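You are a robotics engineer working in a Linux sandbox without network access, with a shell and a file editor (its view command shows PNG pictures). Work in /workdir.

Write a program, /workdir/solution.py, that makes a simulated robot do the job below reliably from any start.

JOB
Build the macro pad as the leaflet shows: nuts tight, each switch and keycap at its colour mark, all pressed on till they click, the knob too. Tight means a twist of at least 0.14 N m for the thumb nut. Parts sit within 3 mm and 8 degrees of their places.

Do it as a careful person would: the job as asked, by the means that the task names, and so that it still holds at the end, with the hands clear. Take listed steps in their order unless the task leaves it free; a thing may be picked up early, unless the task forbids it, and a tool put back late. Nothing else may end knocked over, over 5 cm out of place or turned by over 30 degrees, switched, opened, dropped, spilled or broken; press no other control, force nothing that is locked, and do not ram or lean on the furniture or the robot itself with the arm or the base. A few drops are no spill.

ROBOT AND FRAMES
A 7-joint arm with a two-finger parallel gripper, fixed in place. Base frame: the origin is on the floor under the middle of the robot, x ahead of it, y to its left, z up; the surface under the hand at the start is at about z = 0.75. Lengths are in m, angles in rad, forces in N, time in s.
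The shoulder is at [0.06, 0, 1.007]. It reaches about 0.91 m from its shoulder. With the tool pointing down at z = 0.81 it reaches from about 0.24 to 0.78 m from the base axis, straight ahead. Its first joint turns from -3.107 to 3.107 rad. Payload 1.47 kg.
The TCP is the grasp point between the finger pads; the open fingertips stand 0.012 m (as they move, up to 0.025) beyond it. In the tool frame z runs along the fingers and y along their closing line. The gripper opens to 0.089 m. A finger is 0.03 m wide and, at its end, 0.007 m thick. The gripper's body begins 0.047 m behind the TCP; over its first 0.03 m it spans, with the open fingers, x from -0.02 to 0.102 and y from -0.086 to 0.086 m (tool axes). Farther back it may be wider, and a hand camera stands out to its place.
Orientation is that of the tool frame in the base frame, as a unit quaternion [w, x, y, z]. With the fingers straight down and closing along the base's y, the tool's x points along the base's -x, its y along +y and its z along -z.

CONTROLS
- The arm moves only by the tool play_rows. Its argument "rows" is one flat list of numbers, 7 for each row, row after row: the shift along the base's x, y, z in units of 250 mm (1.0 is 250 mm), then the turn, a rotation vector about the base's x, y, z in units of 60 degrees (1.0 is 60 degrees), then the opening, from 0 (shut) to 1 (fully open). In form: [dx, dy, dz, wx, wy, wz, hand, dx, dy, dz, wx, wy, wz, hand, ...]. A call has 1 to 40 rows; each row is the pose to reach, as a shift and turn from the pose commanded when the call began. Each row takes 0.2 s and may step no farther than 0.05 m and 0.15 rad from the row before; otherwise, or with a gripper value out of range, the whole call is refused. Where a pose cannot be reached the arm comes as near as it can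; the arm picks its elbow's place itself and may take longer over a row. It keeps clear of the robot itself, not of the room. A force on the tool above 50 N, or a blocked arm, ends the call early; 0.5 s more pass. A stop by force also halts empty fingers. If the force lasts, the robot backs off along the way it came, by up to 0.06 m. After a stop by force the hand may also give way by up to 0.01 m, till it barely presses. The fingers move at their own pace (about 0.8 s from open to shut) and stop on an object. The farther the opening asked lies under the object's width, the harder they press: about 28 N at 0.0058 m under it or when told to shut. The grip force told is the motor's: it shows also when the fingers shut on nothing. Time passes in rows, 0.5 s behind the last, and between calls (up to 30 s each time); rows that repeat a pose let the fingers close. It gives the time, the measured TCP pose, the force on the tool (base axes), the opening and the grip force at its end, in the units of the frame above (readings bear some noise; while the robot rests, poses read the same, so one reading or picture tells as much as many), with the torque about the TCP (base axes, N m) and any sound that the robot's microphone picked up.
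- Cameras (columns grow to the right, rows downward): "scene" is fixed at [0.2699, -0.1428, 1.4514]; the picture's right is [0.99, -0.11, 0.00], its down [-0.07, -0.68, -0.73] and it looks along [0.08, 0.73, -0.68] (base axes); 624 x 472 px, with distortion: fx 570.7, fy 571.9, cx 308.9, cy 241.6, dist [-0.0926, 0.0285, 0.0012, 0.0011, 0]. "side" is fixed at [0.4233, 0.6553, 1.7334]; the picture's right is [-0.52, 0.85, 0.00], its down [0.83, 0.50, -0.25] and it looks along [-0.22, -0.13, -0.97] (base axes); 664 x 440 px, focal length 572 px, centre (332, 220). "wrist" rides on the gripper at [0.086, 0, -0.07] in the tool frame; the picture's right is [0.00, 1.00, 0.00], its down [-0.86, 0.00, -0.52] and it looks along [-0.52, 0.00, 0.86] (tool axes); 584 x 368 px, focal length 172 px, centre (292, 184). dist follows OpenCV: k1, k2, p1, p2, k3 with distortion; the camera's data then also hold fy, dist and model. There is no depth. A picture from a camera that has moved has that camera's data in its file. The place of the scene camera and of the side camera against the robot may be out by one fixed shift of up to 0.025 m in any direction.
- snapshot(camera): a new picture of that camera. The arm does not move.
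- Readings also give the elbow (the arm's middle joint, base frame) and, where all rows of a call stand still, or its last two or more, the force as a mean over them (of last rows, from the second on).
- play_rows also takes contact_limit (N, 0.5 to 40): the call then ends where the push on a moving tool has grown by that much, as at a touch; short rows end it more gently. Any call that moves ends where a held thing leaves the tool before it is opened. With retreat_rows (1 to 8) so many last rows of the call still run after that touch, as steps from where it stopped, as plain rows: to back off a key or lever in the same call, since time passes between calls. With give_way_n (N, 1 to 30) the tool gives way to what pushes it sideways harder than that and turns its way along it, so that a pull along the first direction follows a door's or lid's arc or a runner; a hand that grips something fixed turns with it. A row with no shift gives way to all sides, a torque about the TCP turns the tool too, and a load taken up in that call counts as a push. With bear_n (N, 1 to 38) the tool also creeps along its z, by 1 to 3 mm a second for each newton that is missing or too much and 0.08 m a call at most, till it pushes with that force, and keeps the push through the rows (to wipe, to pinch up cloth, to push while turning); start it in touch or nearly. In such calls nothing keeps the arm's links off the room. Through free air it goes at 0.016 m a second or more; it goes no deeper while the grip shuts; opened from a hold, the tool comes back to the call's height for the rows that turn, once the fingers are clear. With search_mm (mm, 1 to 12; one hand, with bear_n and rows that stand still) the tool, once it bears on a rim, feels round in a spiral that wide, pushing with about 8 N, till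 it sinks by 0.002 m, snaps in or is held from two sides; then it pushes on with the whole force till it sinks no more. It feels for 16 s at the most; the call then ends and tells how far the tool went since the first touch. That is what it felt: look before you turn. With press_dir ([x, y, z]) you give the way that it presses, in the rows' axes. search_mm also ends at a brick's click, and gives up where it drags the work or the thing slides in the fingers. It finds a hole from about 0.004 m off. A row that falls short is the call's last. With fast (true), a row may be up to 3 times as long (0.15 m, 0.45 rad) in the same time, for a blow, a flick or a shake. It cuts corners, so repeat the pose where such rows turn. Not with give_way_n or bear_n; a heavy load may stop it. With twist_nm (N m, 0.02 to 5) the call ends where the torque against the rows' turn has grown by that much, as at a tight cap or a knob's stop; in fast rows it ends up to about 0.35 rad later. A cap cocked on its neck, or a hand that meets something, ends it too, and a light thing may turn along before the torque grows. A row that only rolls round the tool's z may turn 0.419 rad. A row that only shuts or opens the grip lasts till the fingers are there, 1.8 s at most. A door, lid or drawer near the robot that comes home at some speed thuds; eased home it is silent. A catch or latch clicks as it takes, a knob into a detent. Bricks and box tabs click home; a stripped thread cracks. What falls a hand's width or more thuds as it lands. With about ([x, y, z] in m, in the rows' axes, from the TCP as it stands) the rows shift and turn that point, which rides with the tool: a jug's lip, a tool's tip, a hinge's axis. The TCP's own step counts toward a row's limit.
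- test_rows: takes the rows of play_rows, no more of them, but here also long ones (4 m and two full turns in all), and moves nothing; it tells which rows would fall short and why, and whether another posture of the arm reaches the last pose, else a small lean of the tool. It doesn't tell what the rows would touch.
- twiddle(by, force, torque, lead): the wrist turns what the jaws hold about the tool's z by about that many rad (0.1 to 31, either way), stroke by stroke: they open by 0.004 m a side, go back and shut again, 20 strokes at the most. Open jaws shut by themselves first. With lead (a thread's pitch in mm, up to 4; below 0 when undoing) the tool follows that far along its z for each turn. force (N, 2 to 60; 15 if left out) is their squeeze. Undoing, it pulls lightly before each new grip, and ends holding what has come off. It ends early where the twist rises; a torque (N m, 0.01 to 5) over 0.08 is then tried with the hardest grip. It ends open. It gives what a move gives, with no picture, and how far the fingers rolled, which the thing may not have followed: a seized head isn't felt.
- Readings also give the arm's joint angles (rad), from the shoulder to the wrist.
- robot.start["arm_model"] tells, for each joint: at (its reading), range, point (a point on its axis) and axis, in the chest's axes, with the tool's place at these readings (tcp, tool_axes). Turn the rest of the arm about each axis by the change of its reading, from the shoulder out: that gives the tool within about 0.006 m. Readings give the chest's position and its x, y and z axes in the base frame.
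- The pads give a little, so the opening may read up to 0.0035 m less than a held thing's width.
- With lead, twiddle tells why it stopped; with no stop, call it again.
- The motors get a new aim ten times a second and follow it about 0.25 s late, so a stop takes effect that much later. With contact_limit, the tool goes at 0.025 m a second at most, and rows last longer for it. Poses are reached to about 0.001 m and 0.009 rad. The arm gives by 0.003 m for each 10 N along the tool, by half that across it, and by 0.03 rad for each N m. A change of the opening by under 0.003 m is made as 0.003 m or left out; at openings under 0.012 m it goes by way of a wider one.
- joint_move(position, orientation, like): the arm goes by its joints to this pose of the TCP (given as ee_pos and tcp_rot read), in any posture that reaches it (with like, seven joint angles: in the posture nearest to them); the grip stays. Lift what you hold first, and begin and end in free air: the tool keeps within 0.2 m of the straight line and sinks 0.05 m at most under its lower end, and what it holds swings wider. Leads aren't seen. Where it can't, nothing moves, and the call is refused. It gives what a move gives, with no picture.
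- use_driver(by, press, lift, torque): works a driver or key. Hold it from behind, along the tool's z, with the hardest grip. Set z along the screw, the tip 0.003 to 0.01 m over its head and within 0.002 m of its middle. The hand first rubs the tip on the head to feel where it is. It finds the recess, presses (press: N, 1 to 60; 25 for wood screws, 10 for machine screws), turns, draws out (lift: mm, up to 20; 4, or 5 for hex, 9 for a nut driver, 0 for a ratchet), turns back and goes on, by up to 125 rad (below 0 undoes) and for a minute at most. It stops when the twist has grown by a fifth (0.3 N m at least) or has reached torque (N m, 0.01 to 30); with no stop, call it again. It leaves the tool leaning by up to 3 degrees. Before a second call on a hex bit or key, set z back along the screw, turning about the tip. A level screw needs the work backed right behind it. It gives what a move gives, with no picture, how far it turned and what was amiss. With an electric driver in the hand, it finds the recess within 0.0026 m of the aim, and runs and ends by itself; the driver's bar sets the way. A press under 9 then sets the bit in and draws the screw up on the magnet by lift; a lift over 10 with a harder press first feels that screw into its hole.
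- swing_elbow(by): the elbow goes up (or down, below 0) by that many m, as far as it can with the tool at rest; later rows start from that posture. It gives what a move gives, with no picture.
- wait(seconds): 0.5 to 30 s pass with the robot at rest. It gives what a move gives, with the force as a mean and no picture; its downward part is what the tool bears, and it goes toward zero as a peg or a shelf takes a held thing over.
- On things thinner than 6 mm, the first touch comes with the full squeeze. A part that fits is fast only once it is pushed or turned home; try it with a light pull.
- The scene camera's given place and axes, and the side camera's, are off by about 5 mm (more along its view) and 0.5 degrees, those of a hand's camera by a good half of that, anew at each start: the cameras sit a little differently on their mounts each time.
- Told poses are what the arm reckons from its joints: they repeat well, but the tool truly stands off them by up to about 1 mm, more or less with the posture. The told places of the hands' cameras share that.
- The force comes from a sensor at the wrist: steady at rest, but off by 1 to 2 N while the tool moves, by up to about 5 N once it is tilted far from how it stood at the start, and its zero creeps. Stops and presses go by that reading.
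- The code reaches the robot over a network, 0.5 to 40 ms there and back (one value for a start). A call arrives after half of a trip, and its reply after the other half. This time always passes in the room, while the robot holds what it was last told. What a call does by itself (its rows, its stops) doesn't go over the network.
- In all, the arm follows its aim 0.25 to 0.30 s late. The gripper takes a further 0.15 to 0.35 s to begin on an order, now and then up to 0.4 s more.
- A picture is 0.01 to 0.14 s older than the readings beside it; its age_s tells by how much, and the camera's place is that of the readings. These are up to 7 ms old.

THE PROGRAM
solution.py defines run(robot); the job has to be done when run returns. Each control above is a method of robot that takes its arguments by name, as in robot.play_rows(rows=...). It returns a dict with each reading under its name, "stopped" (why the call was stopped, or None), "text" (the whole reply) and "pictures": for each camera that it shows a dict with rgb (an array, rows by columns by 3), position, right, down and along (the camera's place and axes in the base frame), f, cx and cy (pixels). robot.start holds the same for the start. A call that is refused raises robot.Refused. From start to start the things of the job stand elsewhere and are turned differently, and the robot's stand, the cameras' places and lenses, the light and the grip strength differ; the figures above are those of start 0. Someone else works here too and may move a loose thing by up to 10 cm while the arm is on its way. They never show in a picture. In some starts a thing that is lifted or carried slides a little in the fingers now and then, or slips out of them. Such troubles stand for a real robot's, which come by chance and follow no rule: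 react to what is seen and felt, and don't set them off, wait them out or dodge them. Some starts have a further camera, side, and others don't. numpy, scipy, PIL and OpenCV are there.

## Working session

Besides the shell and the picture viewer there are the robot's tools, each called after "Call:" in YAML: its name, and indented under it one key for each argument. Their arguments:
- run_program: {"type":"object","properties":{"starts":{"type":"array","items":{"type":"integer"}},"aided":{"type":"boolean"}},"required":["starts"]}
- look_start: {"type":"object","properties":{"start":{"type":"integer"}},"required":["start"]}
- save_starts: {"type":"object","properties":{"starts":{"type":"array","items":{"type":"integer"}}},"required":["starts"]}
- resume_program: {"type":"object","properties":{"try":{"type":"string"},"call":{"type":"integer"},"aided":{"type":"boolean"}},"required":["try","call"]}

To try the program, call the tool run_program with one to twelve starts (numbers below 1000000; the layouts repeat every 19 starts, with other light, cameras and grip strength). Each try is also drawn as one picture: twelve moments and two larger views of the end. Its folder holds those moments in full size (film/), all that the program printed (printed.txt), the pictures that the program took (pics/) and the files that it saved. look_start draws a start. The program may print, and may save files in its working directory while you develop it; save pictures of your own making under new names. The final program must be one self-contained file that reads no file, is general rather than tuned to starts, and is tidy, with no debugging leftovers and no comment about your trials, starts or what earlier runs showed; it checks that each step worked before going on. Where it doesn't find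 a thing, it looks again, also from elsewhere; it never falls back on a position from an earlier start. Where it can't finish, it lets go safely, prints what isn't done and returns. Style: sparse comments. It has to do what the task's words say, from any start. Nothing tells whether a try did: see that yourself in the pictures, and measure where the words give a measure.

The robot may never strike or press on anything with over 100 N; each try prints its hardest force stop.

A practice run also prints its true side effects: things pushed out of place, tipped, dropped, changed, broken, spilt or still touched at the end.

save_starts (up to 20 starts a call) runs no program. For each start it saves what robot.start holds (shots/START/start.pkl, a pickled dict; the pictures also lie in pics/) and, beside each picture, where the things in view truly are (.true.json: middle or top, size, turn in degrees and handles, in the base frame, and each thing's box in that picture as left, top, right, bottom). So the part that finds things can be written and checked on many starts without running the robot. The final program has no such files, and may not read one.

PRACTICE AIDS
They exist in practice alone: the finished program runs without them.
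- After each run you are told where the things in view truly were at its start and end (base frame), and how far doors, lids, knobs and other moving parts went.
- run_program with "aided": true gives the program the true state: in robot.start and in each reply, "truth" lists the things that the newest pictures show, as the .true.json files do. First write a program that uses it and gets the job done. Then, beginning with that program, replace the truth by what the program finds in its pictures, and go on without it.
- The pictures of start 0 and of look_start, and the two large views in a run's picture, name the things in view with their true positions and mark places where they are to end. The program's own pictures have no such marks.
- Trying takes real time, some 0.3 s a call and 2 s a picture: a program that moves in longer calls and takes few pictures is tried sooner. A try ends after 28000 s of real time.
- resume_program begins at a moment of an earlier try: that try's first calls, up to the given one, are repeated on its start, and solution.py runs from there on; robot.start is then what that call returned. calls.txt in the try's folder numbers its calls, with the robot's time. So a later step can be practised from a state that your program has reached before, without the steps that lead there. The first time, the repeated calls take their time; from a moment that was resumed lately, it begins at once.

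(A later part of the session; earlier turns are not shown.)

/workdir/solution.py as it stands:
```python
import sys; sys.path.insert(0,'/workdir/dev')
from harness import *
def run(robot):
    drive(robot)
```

```bash
cd /workdir; cat src/i_job.py
```

```text
# ---------------------------------------------------------------- the steps

TIGHT, FIRM, THREAD = 0.23, 0.16, 0.8 * MM
ASIDE = 5 * MM


class Job(Bench):
    def __init__(self, robot):
        things = [Thing(layer, 0, 0, z, top - z) for layer, z, top in ((BOARD, 14, STUD_TOP), (SPACER, 16, STUD_TOP), (PLATE, 20, SHAFT_TOP))]
        things += [Thing(NUT, x, y, PLATE_TOP, STUD_TOP - PLATE_TOP) for x, y, _ in HOLES[::-1] / MM]
        things += [Thing(SWITCHES[colour], x, 0, PLATE_TOP - 5, 5) for colour, x in zip(COLOURS, KEYS)]
        things += [Thing(KEYCAPS[colour], x, 0, PLATE_TOP + 7, 3.6) for colour, x in zip(COLOURS, KEYS)]
        things += [Thing(KNOB, SHAFT, 0, PLATE_TOP + 3, 8)]
        super().__init__(robot, things)
        self.bases = []

    # The pad lies loose on the mat, so its place is checked before each part goes on.

    def top_layer(self):
        return next((thing for thing in self.things[::-1] if thing.flat and thing.built), None)

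    def put_base(self, pose):
        self.base = Pose.flat(*pose.p[:2], self.mat.p[2], pose.yaw)
        for thing in self.things:
            if thing.built:
                thing.pose = self.base @ thing.seat

    def measure_base(self):
        """The base as the hand sees it either way round, since the arm's small errors go with its posture."""
        views = []
        for way in (1, -1):
            for x in (0.13, -0.02):
                self.go(self.over(self.base.at((way * x, 0, 0)), heading(way * self.base.R[:, 0])), grip=0.07)
                views.append(self.look())
        if not self.follow_pad(views, 0):
            self.find_pad()
        else:
            self.bases = [refine(BASE + STUDS, pair, self.base, FREE * (1, 1, 0.03, 0, 0, 1)) for pair in (views[:2], views[2:])]
            note("bases", *self.bases, score(STUDS, views, self.base))

    def follow_pad(self, views, slack=3.5 * MM):
        """Takes the pad's place from pictures, unless it is within the slack. False if they don't show it near where it was."""
        top = self.top_layer()
        shape = top.kind.shape.lowered(-top.seat.p[2]) if top else BASE
        covers = [thing.pose.at(thing.kind.hull) for thing in self.things if thing.built and not thing.flat]
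        views = [view.without(covers + ([(view.tool @ self.held).at(self.load.kind.hull)] if self.arm.holding else [])) for view in views]
        shifts = box_corners(*[np.arange(-8, 9, 2) * MM] * 2, (0,))
        pose = evolve(shape, views, np.tile(self.base.R, (len(shifts), 1, 1)), self.base.p + shifts, np.array([1.5, 1.5, 0, 0, 0, 10]) * MM,
                      allowed=lambda R, p: 10 * np.linalg.norm(p - self.base.p, axis=1), keep=12)[0]
        pose = refine(shape, views, pose, np.array([1, 1, 0, 0, 0, 5]) * MM, reaches=(2, 1.5, 1.5))
        note("pad", score(shape, views, pose), score(shape.crosswise(), views, pose), self.base.inverse() @ pose)
        if score(shape, views, pose) < 0.33 or score(shape.crosswise(), views, pose) < 0.15:
            return False
        if np.linalg.norm(pose.at(HOLES) - self.base.at(HOLES), axis=1).max() > slack or (top and top.kind is PLATE):
            self.put_base(pose)
            self.bases = [self.base] * 2
        return True

    def find_pad(self):
        top = self.top_layer()
        for sweep in ((0.135, -0.02), (0.1, 0.03)):
            views = self.sweep(*sweep)
            if top:
                merit, pose = find_layer(top.kind, views, self.mat, top.seat.p[2] + top.kind.thickness)
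            else:
                merit, pose = find_base(views, self.mat, [thing.pose for thing in self.others(self.load) if thing.flat])
            note("find pad", merit, pose)
            if merit > 0.3:
                self.put_base(pose)
                self.bases = [self.base] * 2
                return
        raise Stuck("the base isn't found")

    def hover(self, way):
        """Takes the load along way() to the pad. Returns a picture from there, which shows the pad in its place."""
        for again in (False, True):
            self.go(*way())
            view = self.look()
            if self.follow_pad([view]) or again:
                return view
            self.find_pad()

    def in_front(self, tool):
        """Over the plain mat, against which the load shows well."""
        return [tool.shifted(-0.05 * self.mat.R[:, 1])]

    def offset(self, thing):
        return (self.base @ thing.seat).local(thing.pose.p)

    def at_seat(self, thing, slack=3 * MM):
        miss = self.offset(thing)
        turned = abs(wrap(thing.pose.yaw - self.base.yaw, 2 * np.pi if thing.flat else np.pi / 2)) * (thing.kind not in (NUT, KNOB))
        return np.linalg.norm(miss[:2]) < 3 * MM and abs(miss[2]) < slack and max(thing.pose.tilt, turned) < (0.028 if thing.flat else 0.14)

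    def height_over(self, thing):
        return self.arm.pose.at(self.held.at(thing.foot))[2] - self.base.at(thing.seat.at(thing.foot))[2]

    def steady(self, view, gripped, slack):
        """Whether the load still sits in the fingers as it was gripped."""
        if not self.measure_load(view):
            return False
        lean = np.arccos(np.clip(self.held.R[:, 2] @ gripped.R[:, 2], -1, 1))
        return np.linalg.norm(self.held.p - gripped.p) < 2.8 * MM and lean < slack

    # Layers

    def stack(self, thing):
        """Lowers a layer over the studs. Where it meets one, it tries the likeliest other spot."""
        arm, rng = self.arm, np.random.default_rng(0)

        def mouth():
            return (self.bases[int(self.held.R[0, 0] < 0)] @ thing.seat).shifted(thing.travel * UP)

        def way():
            beside = mouth().shifted(0.02 * UP - 0.07 * self.mat.R[:, 1]) @ self.held.inverse()
            path = between(arm.aim, beside, 1.0)
            middle = path[len(path) // 2]
            return middle.shifted(-self.mat.R[:, 1] * max(0, self.mat.local(middle.p)[1] - 0.02)), beside

        self.hover(way)
        self.go(mouth().shifted(0.02 * UP) @ self.held.inverse())
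        errors = rng.normal(size=(2000, 3)) * (0.9 * MM, 0.7 * MM, 0.003)
        belief, trial, sunk = np.ones(len(errors)), np.zeros(3), False

        def passes(trial):
            dx, dy, yaw = (errors - trial).T
            return np.prod([ramp(np.hypot(dx, dy + yaw * x), 1.15 * MM, 0.65 * MM) for x in HOLES[:, 0]], 0)

        for attempt in range(12):
            if (attempt % 3 == 0 or sunk) and not self.measure_load(self.look()):
                return False
            target = mouth() @ Pose.flat(*trial[:2], 3 * MM, trial[2]) @ self.held.inverse()
            arm.move(target, rest=1, contact_limit=4)
            arm.settle(target)
            arm.shift(UP * (4.5 * MM - self.height_over(thing)), step=0.0015, contact_limit=2.5)
            there = mouth().inverse() @ arm.pose @ self.held
            note("try", trial, there, arm.force, bool(arm.stopped))
            sunk = there.p[2] < -4.5 * MM - (thing.kind is PLATE) * 2 * MM
            if sunk and self.measure_load(self.look()) and abs((arm.pose @ self.held).R[2, 0]) < 0.025:
                thing.pose = self.base @ thing.seat
                self.let_go(8 * MM)
                return self.confirm(thing, self.inspect(self.base.p), thing.pose) and self.at_seat(thing)
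            belief *= 1 - 0.9 * passes(np.r_[there.p[:2], there.yaw])
            trial = max(errors[:400], key=lambda trial: passes(trial) @ belief)
            arm.shift(UP * (3 * MM - there.p[2] + 8 * MM * sunk), step=0.004)
        return False

    # Nuts

    def nut_hold(self, thing):
        """The pitch and offset of the fingers on a nut, and the wrist's roll at the start and end of a stroke."""
        stud = self.base.at(thing.seat.p) + 0.005 * UP
        for pitch, offset, roll in ((0, 0, 2.4), (0.15, -8 * MM, 1.0), (0.15, -8 * MM, 0.7), (0.3, -8 * MM, 0.8), (0.3, -8 * MM, 0.5)):
            R = pointing_down(azimuth(stud) + roll, pitch)
            if spare_reach(Pose(R, stud - R @ (offset, 0, 0.022))) > 3 * MM:
                break
        return pitch, offset, roll, max(-roll, -2.0)

    def round_nut(self, middle, roll, pitch):
        R = pointing_down(azimuth(middle) + roll, pitch)
        return Pose(R, middle - R @ self.held.p)

    def roll_nut(self, middle, pitch, end, lead=THREAD, **options):
        start = wrist_roll(self.arm.aim)
        rolls = np.linspace(start, end, 2 + int(abs(end - start) / (0.13 if pitch else 0.33)))
        self.arm.play([self.round_nut(middle + UP * lead * (roll - start) / (2 * np.pi), roll, pitch) for roll in rolls], **options)

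    def start_nut(self, thing):
        """Sets the nut on its stud and turns it till the thread takes."""
        arm, gripped = self.arm, self.held
        pitch, _, first, last = self.nut_hold(thing)

        def over_stud():
            return self.round_nut(self.base.at(thing.seat.p) + (thing.travel + 2.5 * MM) * UP, first, pitch)

        for aside in [0] + [1.5 * MM * level(angle) for angle in np.radians([0, 180, 90, 270])]:
            if not self.steady(self.hover(lambda: self.in_front(over_stud())), gripped, 0.09):
                return False
            target = over_stud().shifted(aside)
            self.go(target)
            arm.settle(target)
            unloaded = arm.force
            if arm.shift(-8 * MM * UP, step=0.0015, contact_limit=3):
                continue
            note("nut on", thing.travel - self.height_over(thing), arm.force)
            arm.shift(-MM * UP, rest=2)
            note("pushed", thing.travel - self.height_over(thing), arm.force - unloaded)
            self.roll_nut(arm.aim.at(self.held.p) + 0.15 * MM * (arm.force - unloaded) * (1, 1, 0), pitch, last)
            sunk, middle = thing.travel - self.height_over(thing), arm.aim.at(self.held.p)
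            note("turned", sunk, arm.force - unloaded)
            if arm.force[2] - unloaded[2] > -2.5:
                arm.shift(2.5 * MM * UP, rest=2)
                note("pull", arm.force - unloaded)
            if arm.force[2] - unloaded[2] < -2.5 or (pitch and sunk > 1.5 * MM):
                arm.move(self.round_nut(middle, last, pitch))
                thing.pose = Pose(self.base.R, middle)
                return self.run_down(thing)
        return False

    def run_down(self, thing):
        """Turns the nut stroke by stroke till it is tight. The fingers start round it or clear of it."""
        arm, opening = self.arm, NUT.width + 4.5 * MM
        pitch, offset, first, last = self.nut_hold(thing)
        faces = [np.array([EY * side * NUT.width / 2]) for side in (-1, 1)]
        # beside the encoder's shaft the fingertips must ride high
        middle = np.r_[thing.pose.p[:2], self.base.at(thing.seat.p)[2] + (0.5 if pitch else 3) * MM]
        self.held = Grasp(pointing_down(0, pitch), 0 * UP, faces, UP, NUT.height / 2 - NUT.floor, offset, True, 0).tool.inverse()

        def twist():
            return arm.torque[2] + np.cross(arm.pose.p - middle, arm.force)[2]

        if arm.holding:
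            arm.set_grip(opening)
        elif not self.go(self.round_nut(middle, first, pitch), grip=opening):
            return False
        tight = False
        for _ in range(int(9 * 2 * np.pi / (first - last)) + 2):
            self.roll_nut(middle, pitch, first, 0)
            idle, unloaded = twist(), arm.force
            arm.set_grip(0)
            if abs(arm.opening - NUT.width) > 2 * MM:
                break
            self.roll_nut(middle, pitch, last, twist_nm=0.19)
            note("stroke", wrist_roll(arm.pose), arm.force - unloaded, twist() - idle, arm.opening, bool(arm.stopped))
            twists = [np.inf] if arm.stopped else [twist() - idle]
            if not arm.stopped:
                middle[:2] += 0.12 * MM * (arm.force - unloaded)[:2]
            while not tight and len(twists) < 14 and max(twists[-4:]) > FIRM / 2:
                self.roll_nut(arm.aim.at(self.held.p), pitch, wrist_roll(arm.aim) - 0.04)
                twists.append(twist() - idle)
                tight = twists[-1] > TIGHT or (len(twists) > 6 and min(twists[-6:]) > FIRM)
            note("snug", np.array(twists) * 100) if len(twists) > 1 else 0
            if tight:
                break
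            arm.set_grip(opening)
        thing.pose = Pose(self.base.R, middle)
        self.let_go(4 * MM)
        views = self.inspect(middle)
        self.follow_pad(views)
        return tight and self.confirm(thing, views, self.base @ thing.seat) and self.at_seat(thing)

    # Switches, keycaps and the knob

    def upright_at(self, point, grip_point):
        """The tool along the pad with `grip_point` (tool frame) at the point, leaning out only as far as the reach demands."""
        for lean in np.radians(np.arange(0, 8, 0.5)):
            R = turn(level(azimuth(point) - np.pi / 2) * lean) @ pointing_down(self.base.yaw + np.pi)
            if spare_reach(Pose(R, point - R @ grip_point)) > SPARE:
                break
        return Pose(R, point - R @ grip_point)

    def press_on(self, thing):
        arm, gripped = self.arm, self.held

        def over_seat():
            return self.upright_at(self.base.at(thing.seat.at(thing.foot)) + (thing.travel + 2.5 * MM) * UP, self.held.at(thing.foot))

        for _ in range(3):
            if not self.steady(self.hover(lambda: self.in_front(over_seat())), gripped, 0.17):
                return False
            target = over_seat()
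            self.go(target)
            arm.settle(target)
            arm.snapped = False
            arm.bear(14, 10, search_mm=3)
            note("search", self.height_over(thing), arm.pose.p - target.p, arm.snapped, arm.stopped)
            if not arm.snapped and self.height_over(thing) < max(thing.travel - 1.5 * MM, 2.5 * MM):
                arm.bear(16)
                note("bear", self.height_over(thing), arm.snapped)
            if arm.snapped or self.height_over(thing) < 2.8 * MM:
                thing.pose = self.base @ thing.seat
                self.let_go()
                return arm.snapped or self.press_home(thing)
        return False

    def press_home(self, thing):
        """Pushes on the thing's top with shut fingers till it clicks."""
        arm, top = self.arm, self.base.at(thing.seat.p) + UP * (thing.kind.height / 2 + 4 * MM)
        arm.set_grip(0)
        self.go(self.upright_at(top, np.array([ASIDE * thing.kind.square, 0, tip_depth(0)])))
        arm.snapped, thing.pressed = False, True
        for force in (16, 23, 28, 34):
            if not arm.snapped:
                arm.bear(force, 8)
                note("press", force, arm.force, arm.snapped, arm.pose.p[2] + 4 * MM - tip_depth(0) - top[2])
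        return arm.snapped

    # The whole job

    def attempt(self, thing):
        """One try at building a thing in, from wherever it lies. True once it sits."""
        arm, kind = self.arm, thing.kind
        self.locate(thing)
        if thing.flat and self.at_seat(thing):
            return True
        if kind is NUT and self.at_seat(thing, thing.travel + MM):
            return self.run_down(thing)
        if not thing.flat and not thing.pressed and self.at_seat(thing, thing.travel):
            return self.press_home(thing)
        grasp = self.take(thing, self.nut_hold(thing)[:2] if kind is NUT else (0, ASIDE * (kind is not KNOB)))
        if grasp is None:
            return False
        if not arm.shift(0.008 * UP, step=0.003, contact_limit=4.5):
            note("held fast", arm.force)
            self.let_go()
            return kind is not NUT and self.at_seat(thing)
        thing.pressed = False
        self.rise()
        if grasp.ready and (self.stack if thing.flat else self.start_nut if kind is NUT else self.press_on)(thing):
            return True
        if arm.holding:
            self.set_down()
        return False

    def build_in(self, thing):
        for _ in range(12):
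            try:
                thing.built = self.attempt(thing)
            except Slipped:
                thing.pose = self.arm.pose @ self.held
                thing.pose = thing.pose.shifted(-UP * self.relief(thing).gap(thing.pose.at(thing.kind.hull)))
                note("SLIPPED", thing.pose)
            if thing.built:
                note("BUILT", thing.kind.name)
                self.put_base(thing.pose if thing.kind is PLATE else self.base)
                return
        raise Stuck(f"the {thing.kind.name} won't go on")

    def withdraw(self):
        try:
            if self.arm.holding:
                self.set_down()
        except Slipped:
            pass
        if self.mat is not None:
            self.rise()
            self.arm.fly(Pose(self.arm.aim.R, (*self.arm.aim.p[:2], self.mat.p[2] + 0.2)))


def run(robot):
    job = Job(robot)
    try:
        job.survey()
        job.measure_base()
        for thing in job.things:
            job.build_in(thing)
        print("The macro pad is built.")
    except (Stuck, robot.Refused) as reason:
        print(f"Stopped: {reason}. Not done:", ", ".join(thing.kind.name for thing in job.things if not thing.built))
    job.withdraw()
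```

```bash
cd /workdir; cat src/a_geom.py src/f_arm.py src/g_eyes.py
```

```text
"""Builds the macro pad: three layers on the base, two nuts, six switches, six keycaps, the knob."""
import copy

import cv2
import numpy as np
from scipy.optimize import least_squares
from scipy.spatial.transform import Rotation

MM = 0.001
EX, EY, UP = np.eye(3)


# ---------------------------------------------------------------- geometry

def turn(vector):
    return Rotation.from_rotvec(vector).as_matrix()


def rotvec(R):
    return Rotation.from_matrix(R).as_rotvec()


def unit(v):
    return v / np.maximum(np.linalg.norm(v, axis=-1, keepdims=True), 1e-12)


def wrap(angle, period=2 * np.pi):
    return (angle + period / 2) % period - period / 2


def heading(v):
    return float(np.arctan2(v[1], v[0]))


def level(angle):
    return np.array([np.cos(angle), np.sin(angle), 0.0])


def swing(a, b):
    """The least turn that takes direction a to direction b."""
    axis = np.cross(a, b)
    return turn(unit(axis) * np.arctan2(np.linalg.norm(axis), a @ b))


def pointing_down(yaw, pitch=0.0):
    return turn(UP * yaw) @ np.diag([1.0, -1.0, -1.0]) @ turn(EY * pitch)


class Pose:
    def __init__(self, R, p):
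        self.R, self.p = np.array(R, float), np.array(p, float)

    @staticmethod
    def flat(x, y, z, yaw):
        return Pose(turn(UP * yaw), (x, y, z))

    def __matmul__(self, other):
        return Pose(self.R @ other.R, self.at(other.p))

    def inverse(self):
        return Pose(self.R.T, -self.R.T @ self.p)

    def at(self, points):
        return np.asarray(points) @ self.R.T + self.p

    def local(self, points):
        return (np.asarray(points) - self.p) @ self.R

    def shifted(self, by):
        return Pose(self.R, self.p + by)

    @property
    def yaw(self):
        return heading(self.R[:, 0])

    @property
    def tilt(self):
        return float(np.arccos(np.clip(self.R[2, 2], -1, 1)))


# ---------------------------------------------------------------- arm

SHOULDER = np.array([0.06, 0.0, 1.007])
ARM_LENGTH, WRIST_DROP, WRIST_OFFSET = 0.6488, 0.247, 0.0756
SPARE = 5 * MM
FULL_OPEN = 0.089
MAX_ROLL = np.radians(155)


def azimuth(p):
    return heading(p - SHOULDER)


def tool_yaw(R):
    return heading(swing(R[:, 2], -UP) @ R[:, 0])


def wrist_roll(pose):
    return wrap(tool_yaw(pose.R) - azimuth(pose.p))


def spare_reach(pose):
    z = pose.R[:, 2]
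    to_wrist = pose.p - WRIST_DROP * z - SHOULDER
    sideways = np.linalg.norm(to_wrist - z * (to_wrist @ z))
    return ARM_LENGTH - float(np.hypot(to_wrist @ z, sideways - WRIST_OFFSET))


def reachable(pose):
    return SPARE < spare_reach(pose) < 0.5 and abs(wrist_roll(pose)) < MAX_ROLL


def within_reach(pose, spare=SPARE / 2):
    """The pose, drawn toward the robot as far as the reach demands."""
    while spare_reach(pose) < spare:
        pose = pose.shifted(-MM * level(azimuth(pose.p)))
    return pose


def between(a, b, step, turn_step=0.13):
    """Poses from a to b; the wrist rolls the way that keeps it off its stop."""
    roll = wrist_roll(b) - wrist_roll(a) + wrap(azimuth(b.p) - azimuth(a.p))
    first, last = (rotvec(pointing_down(tool_yaw(pose.R)).T @ pose.R) for pose in (a, b))
    n = int(max(1, np.ceil(np.linalg.norm(b.p - a.p) / step), np.ceil((abs(roll) + np.linalg.norm(last - first)) / turn_step)))
    return [Pose(pointing_down(tool_yaw(a.R) + t * roll) @ turn((1 - t) * first + t * last), (1 - t) * a.p + t * b.p)
            for t in np.arange(1, n + 1) / n]


class Slipped(Exception):
    pass


class Arm:
    """Moves to absolute poses. `aim` is the commanded pose, `pose` the measured one, `holding` the width of the load."""

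    def __init__(self, robot):
        self.robot, self.snapped, self.holding = robot, False, 0
        self.read(robot.start)
        self.aim, self.grip = self.pose, self.opening

    def read(self, reply):
        w, x, y, z = reply["tcp_rot"]
        self.pose = Pose(Rotation.from_quat([x, y, z, w]).as_matrix(), reply["ee_pos"])
        self.opening, self.squeeze = reply["opening"], reply["gripper_force"]
        self.force, self.torque = np.array(reply["contact_force"]), np.array(reply["torque"])
        self.stopped = reply["stopped"] or ""
        self.snapped |= any(line.startswith("heard") and ("snap" in line or "click" in line) for line in reply["text"].splitlines())
        if self.holding and ("left the tool" in self.stopped or self.opening < 0.45 * self.holding):
            self.aim, self.holding = self.pose, 0
            raise Slipped

    def play(self, poses, grip=None, **options):
        """Runs the poses as rows. False if the call was stopped."""
        self.grip = self.grip if grip is None else grip
        hand = float(np.clip(self.grip / FULL_OPEN, 0, 1))
        while poses:
            turns = [rotvec(pose.R @ self.aim.R.T) for pose in poses[:40]]
            n = next((i for i, w in enumerate(turns) if i and np.linalg.norm(w) > 2.7), len(turns))
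            rows = [[*(pose.p - self.aim.p) / 0.25, *w / (np.pi / 3), hand] for pose, w in zip(poses[:n], turns)]
            self.read(self.robot.play_rows(rows=[float(v) for row in rows for v in row], **options))
            if self.stopped:
                nearest = min([self.aim] + poses[:n], key=lambda pose: self.distance(pose))
                way = unit(poses[n - 1].p - self.aim.p)
                self.aim = nearest.shifted(way * (way @ (self.pose.p - nearest.p)))
                if self.distance(self.aim) > 0.003:
                    self.aim = self.pose
                return False
            self.aim, poses = poses[n - 1], poses[n:]
        if "bear_n" in options or "give_way_n" in options or self.distance(self.aim) > 0.006:
            self.aim = self.pose
        return True

    def distance(self, pose):
        return np.linalg.norm(pose.p - self.pose.p) + 0.1 * np.linalg.norm(rotvec(pose.R @ self.pose.R.T))

    def move(self, *targets, step=0.005, grip=None, rest=0, **options):
        poses = [self.aim]
        for target in targets:
            poses += between(poses[-1], target, step)
        poses = [within_reach(pose) for pose in poses[1:]]
        return self.play(poses + poses[-1:] * rest, grip, **options)

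    def shift(self, by, **options):
        return self.move(self.aim.shifted(by), **options)

    def fly(self, *targets, step=0.03, grip=None, rest=1):
        """A move through free air, after which the aim is drawn toward the reading."""
        done = self.move(*targets, step=step, grip=grip, rest=rest)
        slip = rotvec(self.pose.R @ self.aim.R.T)
        self.aim = Pose(turn(0.3 * slip) @ self.aim.R, self.aim.p + 0.3 * (self.pose.p - self.aim.p))
        return done

    def settle(self, target):
        """Takes out what is left between the reading and the target."""
        for _ in range(2):
            miss, twist = target.p - self.pose.p, rotvec(target.R @ self.pose.R.T)
            if np.linalg.norm(miss[:2]) + 0.1 * abs(twist[2]) < 0.5 * MM or self.distance(target) > 0.01 or self.stopped:
                return
            self.play([Pose(turn(twist) @ self.aim.R, self.aim.p + miss)] * 2)

    def set_grip(self, width):
        self.holding = 0
        self.play([self.aim], width)

    def bear(self, force, rows=6, **options):
        self.play([self.aim] * rows, bear_n=force, **options)

    def unwind(self, pose):
        """Goes to the pose in the plain elbow-up posture."""
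        like = [azimuth(pose.p), 0.3, 0.0, 1.8, 0.0, 1.1, -wrist_roll(pose)]
        x, y, z, w = Rotation.from_matrix(pose.R).as_quat()
        try:
            self.read(self.robot.joint_move(position=pose.p.tolist(), orientation=[float(v) for v in (w, x, y, z)], like=[float(v) for v in like]))
            self.aim = self.pose
        except self.robot.Refused:
            pass
        self.fly(pose)


# ---------------------------------------------------------------- looking round

DESK_HEIGHT = 0.75
TRAVEL = 0.048


class Stuck(Exception):
    pass


class Station:
    """The arm and its camera at the mat. `load` is the thing in the fingers and `held` its pose in the tool frame."""

    def __init__(self, robot):
        self.robot, self.arm = robot, Arm(robot)
        self.mount, self.gain = Pose(np.eye(3), np.zeros(3)), np.ones(3)
        self.mat = self.load = self.held = None

    def adopt(self, view, masked=True):
        view.camera, view.rgb, view.cache = view.told @ self.mount, (view.raw * self.gain).astype(np.float32), {}
        view.free[2:-2, 2:-2] = 1
        if masked:
            view.hide_gripper()
        return view

    def look(self, masked=True):
        return self.adopt(View(self.robot.snapshot(camera="wrist")["pictures"]["wrist"], self.arm.opening), masked)

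    def spread(self, opening):
        return self.arm.grip if self.arm.holding else opening

    def lowest_points(self):
        points = hand_points(0.02, 0.02)
        return np.r_[points, self.held.at(self.load.kind.hull)] if self.arm.holding else points

    def aloft(self, tool):
        """The pose, raised till the hand and its load pass over everything on the mat."""
        return tool.shifted(UP * max(0, self.mat.p[2] + TRAVEL - tool.at(self.lowest_points())[:, 2].min()))

    def rise(self):
        top = self.aloft(self.arm.aim)
        if top.p[2] > self.arm.aim.p[2] + 2 * MM:
            self.arm.fly(top, step=0.012, rest=0)

    def go(self, *targets, grip=None):
        """Up, across and down to the last target. False if something was met."""
        self.rise()
        tops = [self.aloft(target) for target in targets]
        if not self.arm.fly(*tops, grip=grip):
            note("fly stopped", self.arm.stopped)
            return False
        return tops[-1].p[2] < targets[-1].p[2] + MM or self.arm.move(targets[-1], contact_limit=5, rest=1)

    def over(self, point, yaw, height=0.0, pitch=0.0):
        """The tool pose that puts the camera straight over a point."""
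        R = pointing_down(yaw, pitch)
        return self.aloft(Pose(R, (*(point - R @ CAMERA_IN_TOOL.p)[:2], self.mat.p[2] + height)))

    def sweep(self, height=0.135, y=-0.02):
        """Pictures of the whole mat, going out with the camera one way and coming back with it the other way."""
        views = []
        for yaw, stops in ((np.pi, (0.2, 0.06, -0.08, -0.22, -0.36)), (0, (-0.2, -0.06, 0.08, 0.22, 0.36))):
            for x in stops:
                self.go(self.over(self.mat.at((x, y, 0)), self.mat.yaw + yaw, height), grip=self.spread(FULL_OPEN))
                views.append(self.look())
        return views

    def inspect(self, point):
        """Two close pictures of a place. The hand leans out toward a far one."""
        out, views = azimuth(point), []
        for side in (1, -1) if wrist_roll(self.arm.aim) > 0 else (-1, 1):
            for roll, pitch in ((0.9, 0), (0.6, 0.25), (0.45, 0.5)):
                eye = point + 0.027 * side * level(out + np.pi / 2) + (0.02 - 0.1 * pitch) * level(out)
                tool = self.over(eye, out + side * roll, pitch=pitch)
                if spare_reach(tool) > 0:
                    break
            while not clear_of_backdrop(self.mat, tool):
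                tool = tool.shifted(0.01 * (UP - self.mat.R[:, 1]))
            self.go(tool, grip=self.spread(0.05))
            views.append(self.look())
        return views

    def get_bearings(self):
        """Finds the mat, and the camera's true mount and colour cast. Returns pictures of the mat."""
        arm, start = self.arm, self.robot.start["pictures"]
        views = [View(start["scene"]), self.adopt(View(start["wrist"], arm.opening))]
        self.mat, merit = find_mat(views, DESK_HEIGHT + MAT_SIZE[2])
        note("mat", merit, self.mat)
        arm.unwind(within_reach(self.over(self.mat.at((0.1, -0.02, 0)), self.mat.yaw + np.pi, 0.24)))
        views = self.sweep()
        fingers = []
        for opening in (FULL_OPEN, 0.04):
            arm.fly(self.over(self.mat.at((0.22, -0.03, 0)), self.mat.yaw, 0.09), grip=opening, rest=4)
            fingers.append(self.look(masked=False))
        self.mount = calibrate(views, fingers, self.mat.shifted(-3 * MM * UP))
        patch = plane_grid(self.mat, (-0.05, 0.3), (-0.1, 0.04), 4 * MM)
        self.gain = 100 / np.median(np.concatenate([rgb[seen] for rgb, seen in (view.from_above(patch) for view in views)]), 0)
        views = [self.adopt(view) for view in views]
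        self.mat = fit_mat(views, self.mat)
        note("mat", self.mat, score(MAT_OUTLINE, views, self.mat), self.mount)
        return views
```

```bash
cd /workdir; cat src/e_parts.py; cat dev/t11.py dev/data.py dev/sol.sh dev/out.sh
```

```text
# ---------------------------------------------------------------- the parts (drawn in mm)

LENGTH, WIDTH = 232 * MM, 54 * MM
HOLES = np.array([(-101, 8, 0), (101, 8, 0)]) * MM
KEYS = [-72.5 + 22.5 * i for i in range(6)]
SHAFT, MARKS = 72, -18
# heights over the underside of the base
BASE_TOP, PLATE_TOP, STUD_TOP, SHAFT_TOP = 14, 22, 29.4, 33


class Kind:
    """A small part, with its frame at its middle. The fingertips stay `floor` over its foot;
    `blocks` (x, y, top, half length, half width, rounding) cover it as seen from above."""

    def __init__(self, name, colour, shape, height, width, square, floor, blocks):
        self.name, self.colour, self.square = name, colour, square
        self.height, self.width, self.floor = height * MM, width * MM, floor * MM
        self.shape = shape.lowered(self.height / 2)
        self.hull = self.shape.points[::3].astype(float)
        self.blocks = np.array(blocks) * MM - (0, 0, self.height / 2, 0, 0, 0)


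def keycap(colour):
    top = 10.9
    legends = {"red": [circle(6.8, top, sides=12)], "orange": [rect(6.6, 6.6, top)], "yellow": [circle(8.6, top, sides=4)],
               "green": [cross(9.6, 2.4, top)], "blue": [circle(9, top, sides=12), circle(4, top, sides=8)],
               "purple": [rect(8.6, 8.6, top), rect(4.4, 4.4, top)]}
    shape = loft([rect(17.5, 17.5, 0), rect(17.5, 17.5, 4.3), rect(13.4, 13.4, top)], 2.5, 0.3, 1)
    shape = sum((decal(ring, 2) for ring in legends[colour]), shape)
    return Kind(colour + " keycap", colour, shape, top, 18, True, 0.8, [(0, 0, top, 9, 9, 0)])


def switch(colour):
    foot = rect(13.6, 13.6, 0)
    body = [row for a, b in zip(foot, np.roll(foot, -1, 0)) for row in edge_rows(a, b, unit(unit(a + b) - 0.3 * UP), 0 * UP, 2.5 * MM, 0, 0)]
    housing = loft([rect(15.5, 15.5, 4.8), rect(15.5, 15.5, 9.7), rect(12.6, 12.6, 11.6)], 2.5, 0.3, 1)
    shape = housing + Shape(body) + decal(cross(4.1, 1.3, 15.4), 2)
    return Kind(colour + " switch", colour, shape, 15.4, 15.6, True, 5.6, [(0, 0, 11.6, 7.8, 7.8, 0), (0, 0, 15.4, 0, 0, 2.5)])


KEYCAPS, SWITCHES = {c: keycap(c) for c in COLOURS}, {c: switch(c) for c in COLOURS}
NUT = Kind("thumb nut", "brass", loft([circle(21.5, 0), circle(21.5, 10.6)], 3, 0.7, 1) + decal(circle(6.3, 10.6, sides=12), 2),
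           10.6, 21.6, False, 2, [(0, 0, 10.6, 0, 0, 11)])
KNOB = Kind("knob", None, loft([circle(22, 0), circle(22, 15), circle(20.3, 16)], 3, 0.7, 0), 16, 22, False, 5, [(0, 0, 16, 0, 0, 11)])


class Layer:
    """A flat part. Its frame lies at the middle of its underside, with the stud holes toward +y.
    `strips` (middle, width) are what the fingers can close on."""

    colour = None

    def __init__(self, name, thickness, rings=(), blocks=(), strips=()):
        self.name, self.thickness = name, thickness * MM
        self.details = Shape([row for hole in HOLES for row in decal(circle(6.7, thickness, hole[:2] / MM, 12), 2).rows])
        self.details = sum((decal(ring, 4) for ring in rings), self.details)
        self.shape = self.details + decal(rect(LENGTH / MM, WIDTH / MM, thickness), 5)
        self.hull = box_corners(np.linspace(-0.5, 0.5, 24) * LENGTH, np.linspace(-0.5, 0.5, 7) * WIDTH, (0,))
        self.blocks = np.array([(0, 0, thickness, LENGTH / 2 / MM, WIDTH / 2 / MM, 0), *blocks]) * MM
        self.strips = np.array([(0, WIDTH / MM), *strips]) * MM


BOARD = Layer("circuit board", 2, [rect(11.9, 11.9, 5.1, (SHAFT, 0))], blocks=[(SHAFT, 0, 5.5, 6, 6, 0), (SHAFT, 0, 19, 0, 0, 3)])
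SPACER = Layer("spacer", 4, [rect(171.8, 23.6, 4)], strips=[(-19.4, 15.2), (19.4, 15.2)])
PLATE = Layer("switch plate", 2, [circle(7.7, 2, (SHAFT, 0), 12)] + [rect(14.8, 14.8, 2, (x, 0)) for x in KEYS]
              + [rect(16, 7, 2, (x, MARKS)) for x in KEYS])
BASE = loft([rect(230.5, 53.2, z, (0, 0.35)) for z in (2, 13)], 5, 1)
STUDS = Shape([row for x, y, _ in HOLES / MM
               for row in loft([circle(d, z, (x, y), 12) for d, z in ((4.4, 13), (4.4, 29), (3, 30))], 1.5, 0.3).rows])
BASE_BLOCKS = np.array([(0, 0, BASE_TOP, 116, 27, 0)] + [(x, y, STUD_TOP, 0, 0, 2.5) for x, y, _ in HOLES / MM]) * MM
MAT_OUTLINE = decal(rect(MAT_SIZE[0] / MM, MAT_SIZE[1] / MM, 0), 8)


def solids(blocks, pose):
    """Blocks as (frame of the top face, half sizes, rounding)."""
    return [(pose @ Pose.flat(*block[:3], 0), block[3:5], block[5]) for block in blocks]


def solids_of(kind, pose):
    if isinstance(kind, Layer) or pose.tilt < 0.15:
        return solids(kind.blocks, pose)
    frame = Pose.flat(*pose.p, heading(min(pose.R.T, key=lambda axis: abs(axis[2]))))
    points = frame.local(pose.at(kind.shape.points))
    low, high = points.min(0), points.max(0)
    return solids(np.array([[*(low + high)[:2] / 2, high[2], *(high - low)[:2] / 2, 0]]), frame)


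class Relief:
    """The heights of the known things on the desk, each grown sideways by `margin`."""

    CORNER, SIZE = np.array([-0.7, -0.3]), np.array([1400, 700])

    def __init__(self, mat, things=(), margin=0.0):
        self.mat = mat
        self.z = np.full(self.SIZE[::-1], mat.p[2] - MAT_SIZE[2])
        for top, half, rounding in [(mat, np.array(MAT_SIZE[:2]) / 2, 0), *things]:
            cells = self.cells(top.at(box_corners(*np.outer(half + rounding + margin + MM, (-1, 1)), (0,))))
            (x0, y0), (x1, y1) = cells.min(0), cells.max(0) + 1
            gx, gy = np.meshgrid(np.arange(x0, x1) * MM + self.CORNER[0], np.arange(y0, y1) * MM + self.CORNER[1])
            d = mat.at(np.dstack([gx, gy, 0 * gx])) - top.p
            d[..., 2] = -d[..., :2] @ top.R[:2, 2] / top.R[2, 2]
            out = abs(d @ top.R[:, :2]) - half
            inside = np.linalg.norm(np.maximum(out, 0), axis=2) + np.minimum(out.max(2), 0) <= rounding + margin
            patch = self.z[y0:y1, x0:x1]
            patch[inside] = np.maximum(patch, top.p[2] + d[..., 2])[inside]

    def cells(self, points):
        return np.clip(np.round((self.mat.local(points)[..., :2] - self.CORNER) / MM).astype(int), 0, self.SIZE - 1)

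    def __call__(self, points):
        cells = self.cells(points)
        return self.z[cells[..., 1], cells[..., 0]]

    def gap(self, points):
        return (points[..., 2] - self(points)).min(-1)


# ---------------------------------------------------------------- finding them

def nearest_views(views, point, count):
    def merit(view):
        return float(lookup(view.free, view.project(point + 0.012 * np.r_[np.eye(3)[:2], -np.eye(3)[:2]])).mean()) / np.linalg.norm(view.camera.p - point)
    return [view for view in sorted(views, key=merit, reverse=True)[:count] if merit(view) > 0]


def overhead(views, grid, paint):
    """The weighted mean over the pictures of paint(view), seen from straight above."""
    total, weights = 0, 0
    for view in views:
        uv = view.project(grid)
        weight = (lookup(view.free, uv) > 0.99) / ((grid - view.camera.p) ** 2).sum(2) ** 2
        total, weights = total + lookup(paint(view), uv) * weight, weights + weight
    return (total / np.maximum(weights, 1e-6)).astype(np.float32), weights > 0


def peaks(image, radius, count, floor):
    image, found = image.copy(), []
    while len(found) < count and image.max() > floor:
        row, column = np.unravel_index(image.argmax(), image.shape)
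        found.append((row, column))
        cv2.circle(image, (int(column), int(row)), radius, -1e9, -1)
    return found


DESK = (-0.48, 0.48), (-0.18, 0.22)


def colour_spots(views, relief, colour, count):
    grid = plane_grid(relief.mat, *DESK, 2 * MM)
    grid[..., 2] = relief(grid) + 6 * MM
    share, _ = overhead(views, grid, lambda view: colour_share(view, colour))
    core, wide = cv2.GaussianBlur(share, (0, 0), 2.2), cv2.GaussianBlur(share, (0, 0), 8)
    return [grid[spot] for spot in peaks(core - 1.4 * wide, 8, count, 0.07)]


def round_spots(views, mat, radius, heights, count):
    """Where the pictures agree on a level circle of that radius."""
    step, best, places = MM, 0, 0
    gx, gy = np.meshgrid(*[np.arange(-16, 17)] * 2)
    ring, angle = np.exp(-0.5 * (np.hypot(gx, gy) - radius / step) ** 2), 2 * np.arctan2(gy, gx)
    for height in heights:
        grid = plane_grid(mat.shifted(height * UP), *DESK, step)
        total, weights = 0, 1e-6
        for view in views:
            rgb, seen = view.from_above(grid)
            grey = cv2.GaussianBlur(np.log(rgb.mean(2) + 30), (0, 0), 0.8)
            dx, dy = (cv2.Sobel(grey, -1, *order, ksize=1, scale=0.5) for order in ((1, 0), (0, 1)))
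            norm = dx * dx + dy * dy + 0.015 ** 2
            weight = cv2.erode(seen.astype(np.float32), np.ones((9, 9))) / ((grid - view.camera.p) ** 2).sum(2) ** 2
            total, weights = total + np.array([dx * dx - dy * dy, 2 * dx * dy]) / norm * weight, weights + weight
        found = sum(correlate(part / weights, (ring * wave(angle) / ring.sum()).astype(np.float32)) for part, wave in zip(total, (np.cos, np.sin)))
        places, best = np.where((found > best)[..., None], grid, places), np.maximum(found, best)
    return [places[spot] for spot in peaks(best, 14, count, 0.08)]


def fit_part(kind, views, near, relief, span=4 * MM):
    """The best pose of a loose part near a point, and its score. It may stand, lean, or lie on its side or top."""
    spins = np.radians(np.arange(0, 90, 15)) if kind.square else [0.0]

    def floating(R, p):
        gap = relief.gap(np.einsum("hij,nj->hni", R, kind.hull) + p[:, None])
        return np.minimum(0.3, 30 * np.maximum(0, -gap - 2.5 * MM)) + np.minimum(0.1, 10 * np.maximum(0, gap - 3 * MM))

    def leaning(tilts, count, spins):
        return [turn(level(2 * np.pi * i / count) * tilt) @ turn(UP * (spin + 2 * np.pi * i / count)) for tilt in tilts for i in range(count) for spin in spins]

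    families = [(leaning([0], 1, spins), 0.0, 0.0), (leaning([0.4], 6, spins[::2]), 0.25, 0.03), (leaning([1.0, 1.45], 12, [0.0]), 0.25, 0.06)]
    if kind.colour in COLOURS:
        families.append((leaning([np.pi], 1, spins), 0.1, 0.1))
    shifts = box_corners(*[(-span, 0, span)] * 2, (0,))
    results = []
    for turns, give, doubt in families:
        R = np.repeat(turns, len(shifts), 0)
        p = np.tile(shifts, (len(turns), 1)) + near
        p[:, 2] -= relief.gap(np.einsum("hij,nj->hni", R, kind.hull) + p[:, None])
        spread = np.array([2.5 * MM, 2.5 * MM, 2 * MM, give, give, 0.2 * kind.square])
        pose = evolve(kind.shape, views, R, p, spread, kind.colour, floating, keep=12)[0]
        pose = refine(kind.shape, views, pose, FREE * (1, 1, 1, give > 0, give > 0, kind.square), reaches=(2, 1.5))
        results.append((score(kind.shape, views, pose, kind.colour) - doubt - floating(pose.R[None], pose.p[None])[0], pose))
    return max(results, key=lambda result: result[0])


def fit_mat(views, rough):
    shifts = box_corners(*[np.arange(-21, 22, 3) * MM] * 2, (0,))
    R = np.array([turn(UP * yaw) @ rough.R for yaw in np.radians(np.arange(-3, 3.1, 1))])
    pose = evolve(MAT_OUTLINE, views, np.repeat(R, len(shifts), 0), np.tile(shifts, (len(R), 1)) + rough.p, np.array([3, 3, 2, 0, 0, 10]) * MM)[0]
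    return refine(MAT_OUTLINE, views, pose, FREE * (1, 1, 1, 0, 0, 1))


def find_parts(views, relief, wanted, taken):
    """One pose for each of the wanted kinds that the pictures show, as (kind, pose) pairs."""
    options = []
    for colour in {kind.colour for kind in wanted}:
        spots = colour_spots(views, relief, colour, 5) if colour else round_spots(views, relief.mat, 10.5 * MM, (16 * MM, 11 * MM), 24)
        for spot in spots:
            near = nearest_views(views, spot, 4)
            for kind in {kind for kind in wanted if kind.colour == colour} if near else ():
                if colour or plainness(near, spot) > 0.6 and not taken(spot):
                    merit, pose = fit_part(kind, near, spot, relief)
                    options.append((merit, kind, pose))
    found, wanted = [], list(wanted)
    for merit, kind, pose in sorted(options, key=lambda option: (option[1] is KNOB, -option[0])):
        if kind in wanted and merit > 0.3 and not taken(pose.p) and all(np.linalg.norm(pose.p - other.p) > 0.013 for _, other in found):
            wanted.remove(kind)
            found.append((kind, pose))
    return found


def plainness(views, point):
    """The share of colourless pixels round a point."""
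    patch = point + box_corners(*[np.linspace(-5, 5, 5) * MM] * 2, (0,))
    return float(np.mean([hue_sat(view.from_above(patch)[0][None])[1] < 0.3 for view in views]))


def on_layer(pose, points, margin=0.0):
    return (abs(pose.local(points)[..., :2]) < (LENGTH / 2 + margin, WIDTH / 2 + margin)).all(-1)


def whiteness(view):
    _, sat, value = hue_sat(view.rgb)
    return ramp(sat, 0.3, 0.2) * ramp(value, 115, 150)


def layer_guesses(layer, views, frame):
    """Rough level poses of a layer, from its colours seen from above."""
    step, size = 3 * MM, 91
    grid = plane_grid(frame, (-0.6, 0.6), (-0.25, 0.25), step)

    def bar(length, width, yaw, centre=(0, 0)):
        return bar_kernel(size, length, width, yaw, step, centre)

    def contrast(inner, outer):
        return inner / inner.sum() - outer / outer.sum()

    if layer is PLATE:
        images = [overhead(views, grid, lambda view: colour_share(view, colour))[0] for colour in COLOURS]
    else:
        images = [overhead(views, grid, whiteness if layer is SPACER else lambda view: colour_share(view, "board"))[0]]
    guesses = []
    for yaw in np.radians(np.arange(0, 360 if layer is PLATE else 180, 3)):
        if layer is PLATE:
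            marks = [bar(0.016, 0.007, yaw, (x * MM, MARKS * MM)) for x in KEYS]
            kernels = [contrast(mark, bar(0.14, 0.03, yaw, (-0.016, -0.012)) - mark) / 6 for mark in marks]
        else:
            body = bar(LENGTH, WIDTH, yaw) - bar(0.172, 0.023, yaw) * (layer is SPACER)
            kernels = [contrast(body, bar(LENGTH + 0.02, WIDTH + 0.02, yaw) - body)]
        fit = sum(correlate(image, kernel) for image, kernel in zip(images, kernels))
        spot = np.unravel_index(fit.argmax(), fit.shape)
        guesses.append((fit[spot], Pose.flat(*grid[spot], frame.yaw + yaw)))
    kept = []
    for _, pose in sorted(guesses, key=lambda guess: -guess[0]):
        if all(np.linalg.norm(pose.p - other.p) > 0.02 or abs(wrap(pose.yaw - other.yaw)) > 0.2 for other in kept):
            kept.append(pose)
    return kept[:2]


def fit_layer(layer, views, guess, spread=1.0):
    rng = np.random.default_rng(0)
    spread = spread * np.array([4 * MM, 4 * MM, 4 * MM, 0.15, 0.03, 0.02])
    steps = rng.normal(size=(300, 6)) * spread * rng.uniform(0, 1, (300, 1))
    R, p = guess.R @ turn(steps[:, 3:]), guess.p + steps[:, :3] @ guess.R.T
    pose = evolve(layer.shape, views, R, p, spread * 0.7, axes=guess.R, keep=16)[0]
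    return refine(layer.shape, views, pose, FREE)


def either_way(layer, views, pose):
    """The pose or its half turn, whichever puts the holes where they show."""
    other = refine(layer.shape, views, pose @ Pose.flat(0, 0, 0, np.pi), FREE)
    return max((pose, other), key=lambda pose: score(layer.details, views, pose))


def find_layer(layer, views, mat, height=9 * MM):
    results = []
    for guess in layer_guesses(layer, views, mat.shifted(height * UP)):
        near = nearest_views(views, guess.p, 5) or views
        pose = either_way(layer, near, fit_layer(layer, near, guess))
        results.append((score(layer.shape, near, pose), pose))
    return max(results, key=lambda result: result[0])


def find_base(views, mat, layers):
    """The block with the two studs: a bar of the layers' size that is none of them."""
    step = 2 * MM
    grid = plane_grid(mat.shifted(BASE_TOP * MM * UP), (-0.45, 0.45), (-0.2, 0.2), step)
    gx, gy = np.gradient(cv2.GaussianBlur(overhead(views, grid, lambda view: np.log(view.rgb.mean(2) + 30))[0], (0, 0), 0.7))[::-1]
    norm = gx * gx + gy * gy + 0.02 ** 2
    field = np.array([gx * gx - gy * gy, 2 * gx * gy]) / norm
    for pose in layers:
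        field[:, on_layer(pose, grid, 8 * MM)] = 0
    guesses = []
    for yaw in np.radians(np.arange(-90, 90, 2)):
        ky, kx = np.gradient(cv2.GaussianBlur(bar_kernel(131, LENGTH, WIDTH, yaw, step), (0, 0), 0.8))
        fit = correlate(field[0], kx * kx - ky * ky) + correlate(field[1], 2 * kx * ky)
        fit[(abs(mat.local(grid)[..., :2]) > np.array(MAT_SIZE[:2]) / 2 - 0.02).any(2)] = 0
        guesses += [(fit[spot], Pose.flat(*grid[spot][:2], mat.p[2], mat.yaw + yaw)) for spot in peaks(fit, 15, 2, 0)]
    results = []
    for _, guess in sorted(guesses, key=lambda guess: -guess[0])[:4]:
        near = nearest_views(views, guess.p, 6)
        pose = evolve(BASE, near, guess.R[None], guess.p[None], np.array([3, 3, 0, 0, 0, 15]) * MM, brood=16, keep=12)[0]
        pose = refine(BASE, near, pose, FLAT)
        results += [(score(BASE, near, pose) + score(STUDS, near, way), way) for way in (pose, pose @ Pose.flat(0, 0, 0, np.pi))]
    return max(results, key=lambda result: result[0])


from data import *
from harness import *
class R: start=pickle.load(open('../shots/12/start.pkl','rb'))
for i in [int(a) for a in sys.argv[1:]]:
    mat,V,m,g=ready(i); V=V[:10]; job=Job(R); job.mat=fit_mat(V,mat); job.get_bearings=lambda:V
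    job.survey(); print('S',i,job.parts_area)
    for t in job.things:
        if t.pose is None: continue
        t0=time.time(); k=t.kind; wanted=job.nut_hold(t)[:2] if k is NUT else (0,ASIDE*(k is not KNOB))
        gr=best_grasp(layer_grasps(k,t.pose) if t.flat else part_grasps(k,t.pose,wanted),job.relief(t,0.0012),job.relief(t,0.0035),[])
        if gr is None: print('   ',k.name,'NONE')
        elif t.flat or not gr.ready or k is NUT: print('   ',k.name,f'tilt {np.degrees(t.pose.tilt):.0f}',gr.ready,f'{gr.cost:.1f} h{gr.hold(gr.tool):.2f} w{gr.width*1000:.0f}/{gr.opening*1000:.0f}',show(t.pose.inverse()@gr.tool),f'sp{spare_reach(gr.tool)*1000:.0f} {time.time()-t0:.1f}s',job.nut_hold(t) if k is NUT else '')
        t.pose=job.base@t.seat; t.built=True
import sys,pickle,json,glob,time; sys.path.insert(0,'/workdir/dev')
from pad import *
from mont import mont
np.set_printoptions(precision=3,suppress=True,linewidth=160)
STARTS=[0,1,2,3,4,5,8,9,10,12,13,15,18]
def truth(i): return json.load(open(f'/workdir/shots/{i%19}/pics/000_side.true.json'))['things']
def load(path):
    L=pickle.load(open(path+'/rec.pkl','rb')); V=[]
    for name,kw,r in L:
        if name=='snapshot' and 'wrist' in r['pictures']:
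            v=View(r['pictures']['wrist'],r['state']['opening']); v.state=r['state']; V.append(v)
    return L,V
def survey(i):
    L,V=load(glob.glob(f'/workdir/runs/00[67]_start{i}')[0])
    for v in V: v.hide_gripper()
    return L,V
CAL=pickle.load(open('/workdir/dev/cal.pkl','rb'))
def gain_of(V,mat):
    g=plane_grid(mat,(-0.05,0.3),(-0.1,0.04),0.004)
    px=np.concatenate([(lambda r,s:r[s])(*v.from_above(g)) for v in V]); return 100/np.median(px,0)
def ready(i):
    L,V=survey(i); mat=Pose(*CAL[i][:2]); m=Pose(*CAL[i][2:])
    for v in V: v.camera=v.told@m
    g=gain_of(V[:10],mat)
    for v in V:
        v.rgb=(v.raw*g).astype(np.float32); v.free[2:-2,2:-2]=1; v.hide_gripper()
    return mat,V,m,g
def closeups():
    mat,_,m,g=ready(12); V=[]
    for r in pickle.load(open('/workdir/runs/005_start12/log.pkl','rb')):
        v=View(r['pictures']['wrist'],0.0889); v.camera=v.told@m; v.rgb=(v.raw*g).astype(np.float32); v.hide_gripper(); V.append(v)
    return V
def crop(v,c,half=35,S=5,shapes=(),gamma=1.0):
    u=v.project(np.array(c)); x0,y0=(u-half).round().astype(int)
    big=np.pad(v.rgb,((300,300),(300,300),(0,0)))
    if not(-300<x0<584+300-2*half and -300<y0<368+300-2*half): return np.zeros((2*half*S,2*half*S,3),np.uint8)
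    im=cv2.resize(np.clip(255*(big[y0+300:y0+300+2*half,x0+300:x0+300+2*half]*1.2/255)**gamma,0,255).astype(np.uint8),None,fx=S,fy=S,interpolation=cv2.INTER_CUBIC)
    for sh,pose in shapes:
        uv,n,w,o=(a[0] for a in sh.seen(v,pose.R[None],pose.p[None]))
        for p,k in zip(uv[w>0],o[w>0]): cv2.circle(im,tuple(int(t) for t in ((p-[x0,y0]+0.5)*S).round()),1,(0,255,255) if k else (255,0,255),-1)
    return im
cd /workdir; python3 dev/build.py
printf "import sys; sys.path.insert(0,'/workdir/dev')\nfrom harness import *\ndef run(robot):\n    drive(robot$1)\n" > solution.py
d=${1:-$(ls -d /workdir/runs/* | tail -1)}; cut -c1-${2:-200} $d/out.txt; grep -A22 Traceback $d/printed.txt | tail -12
```

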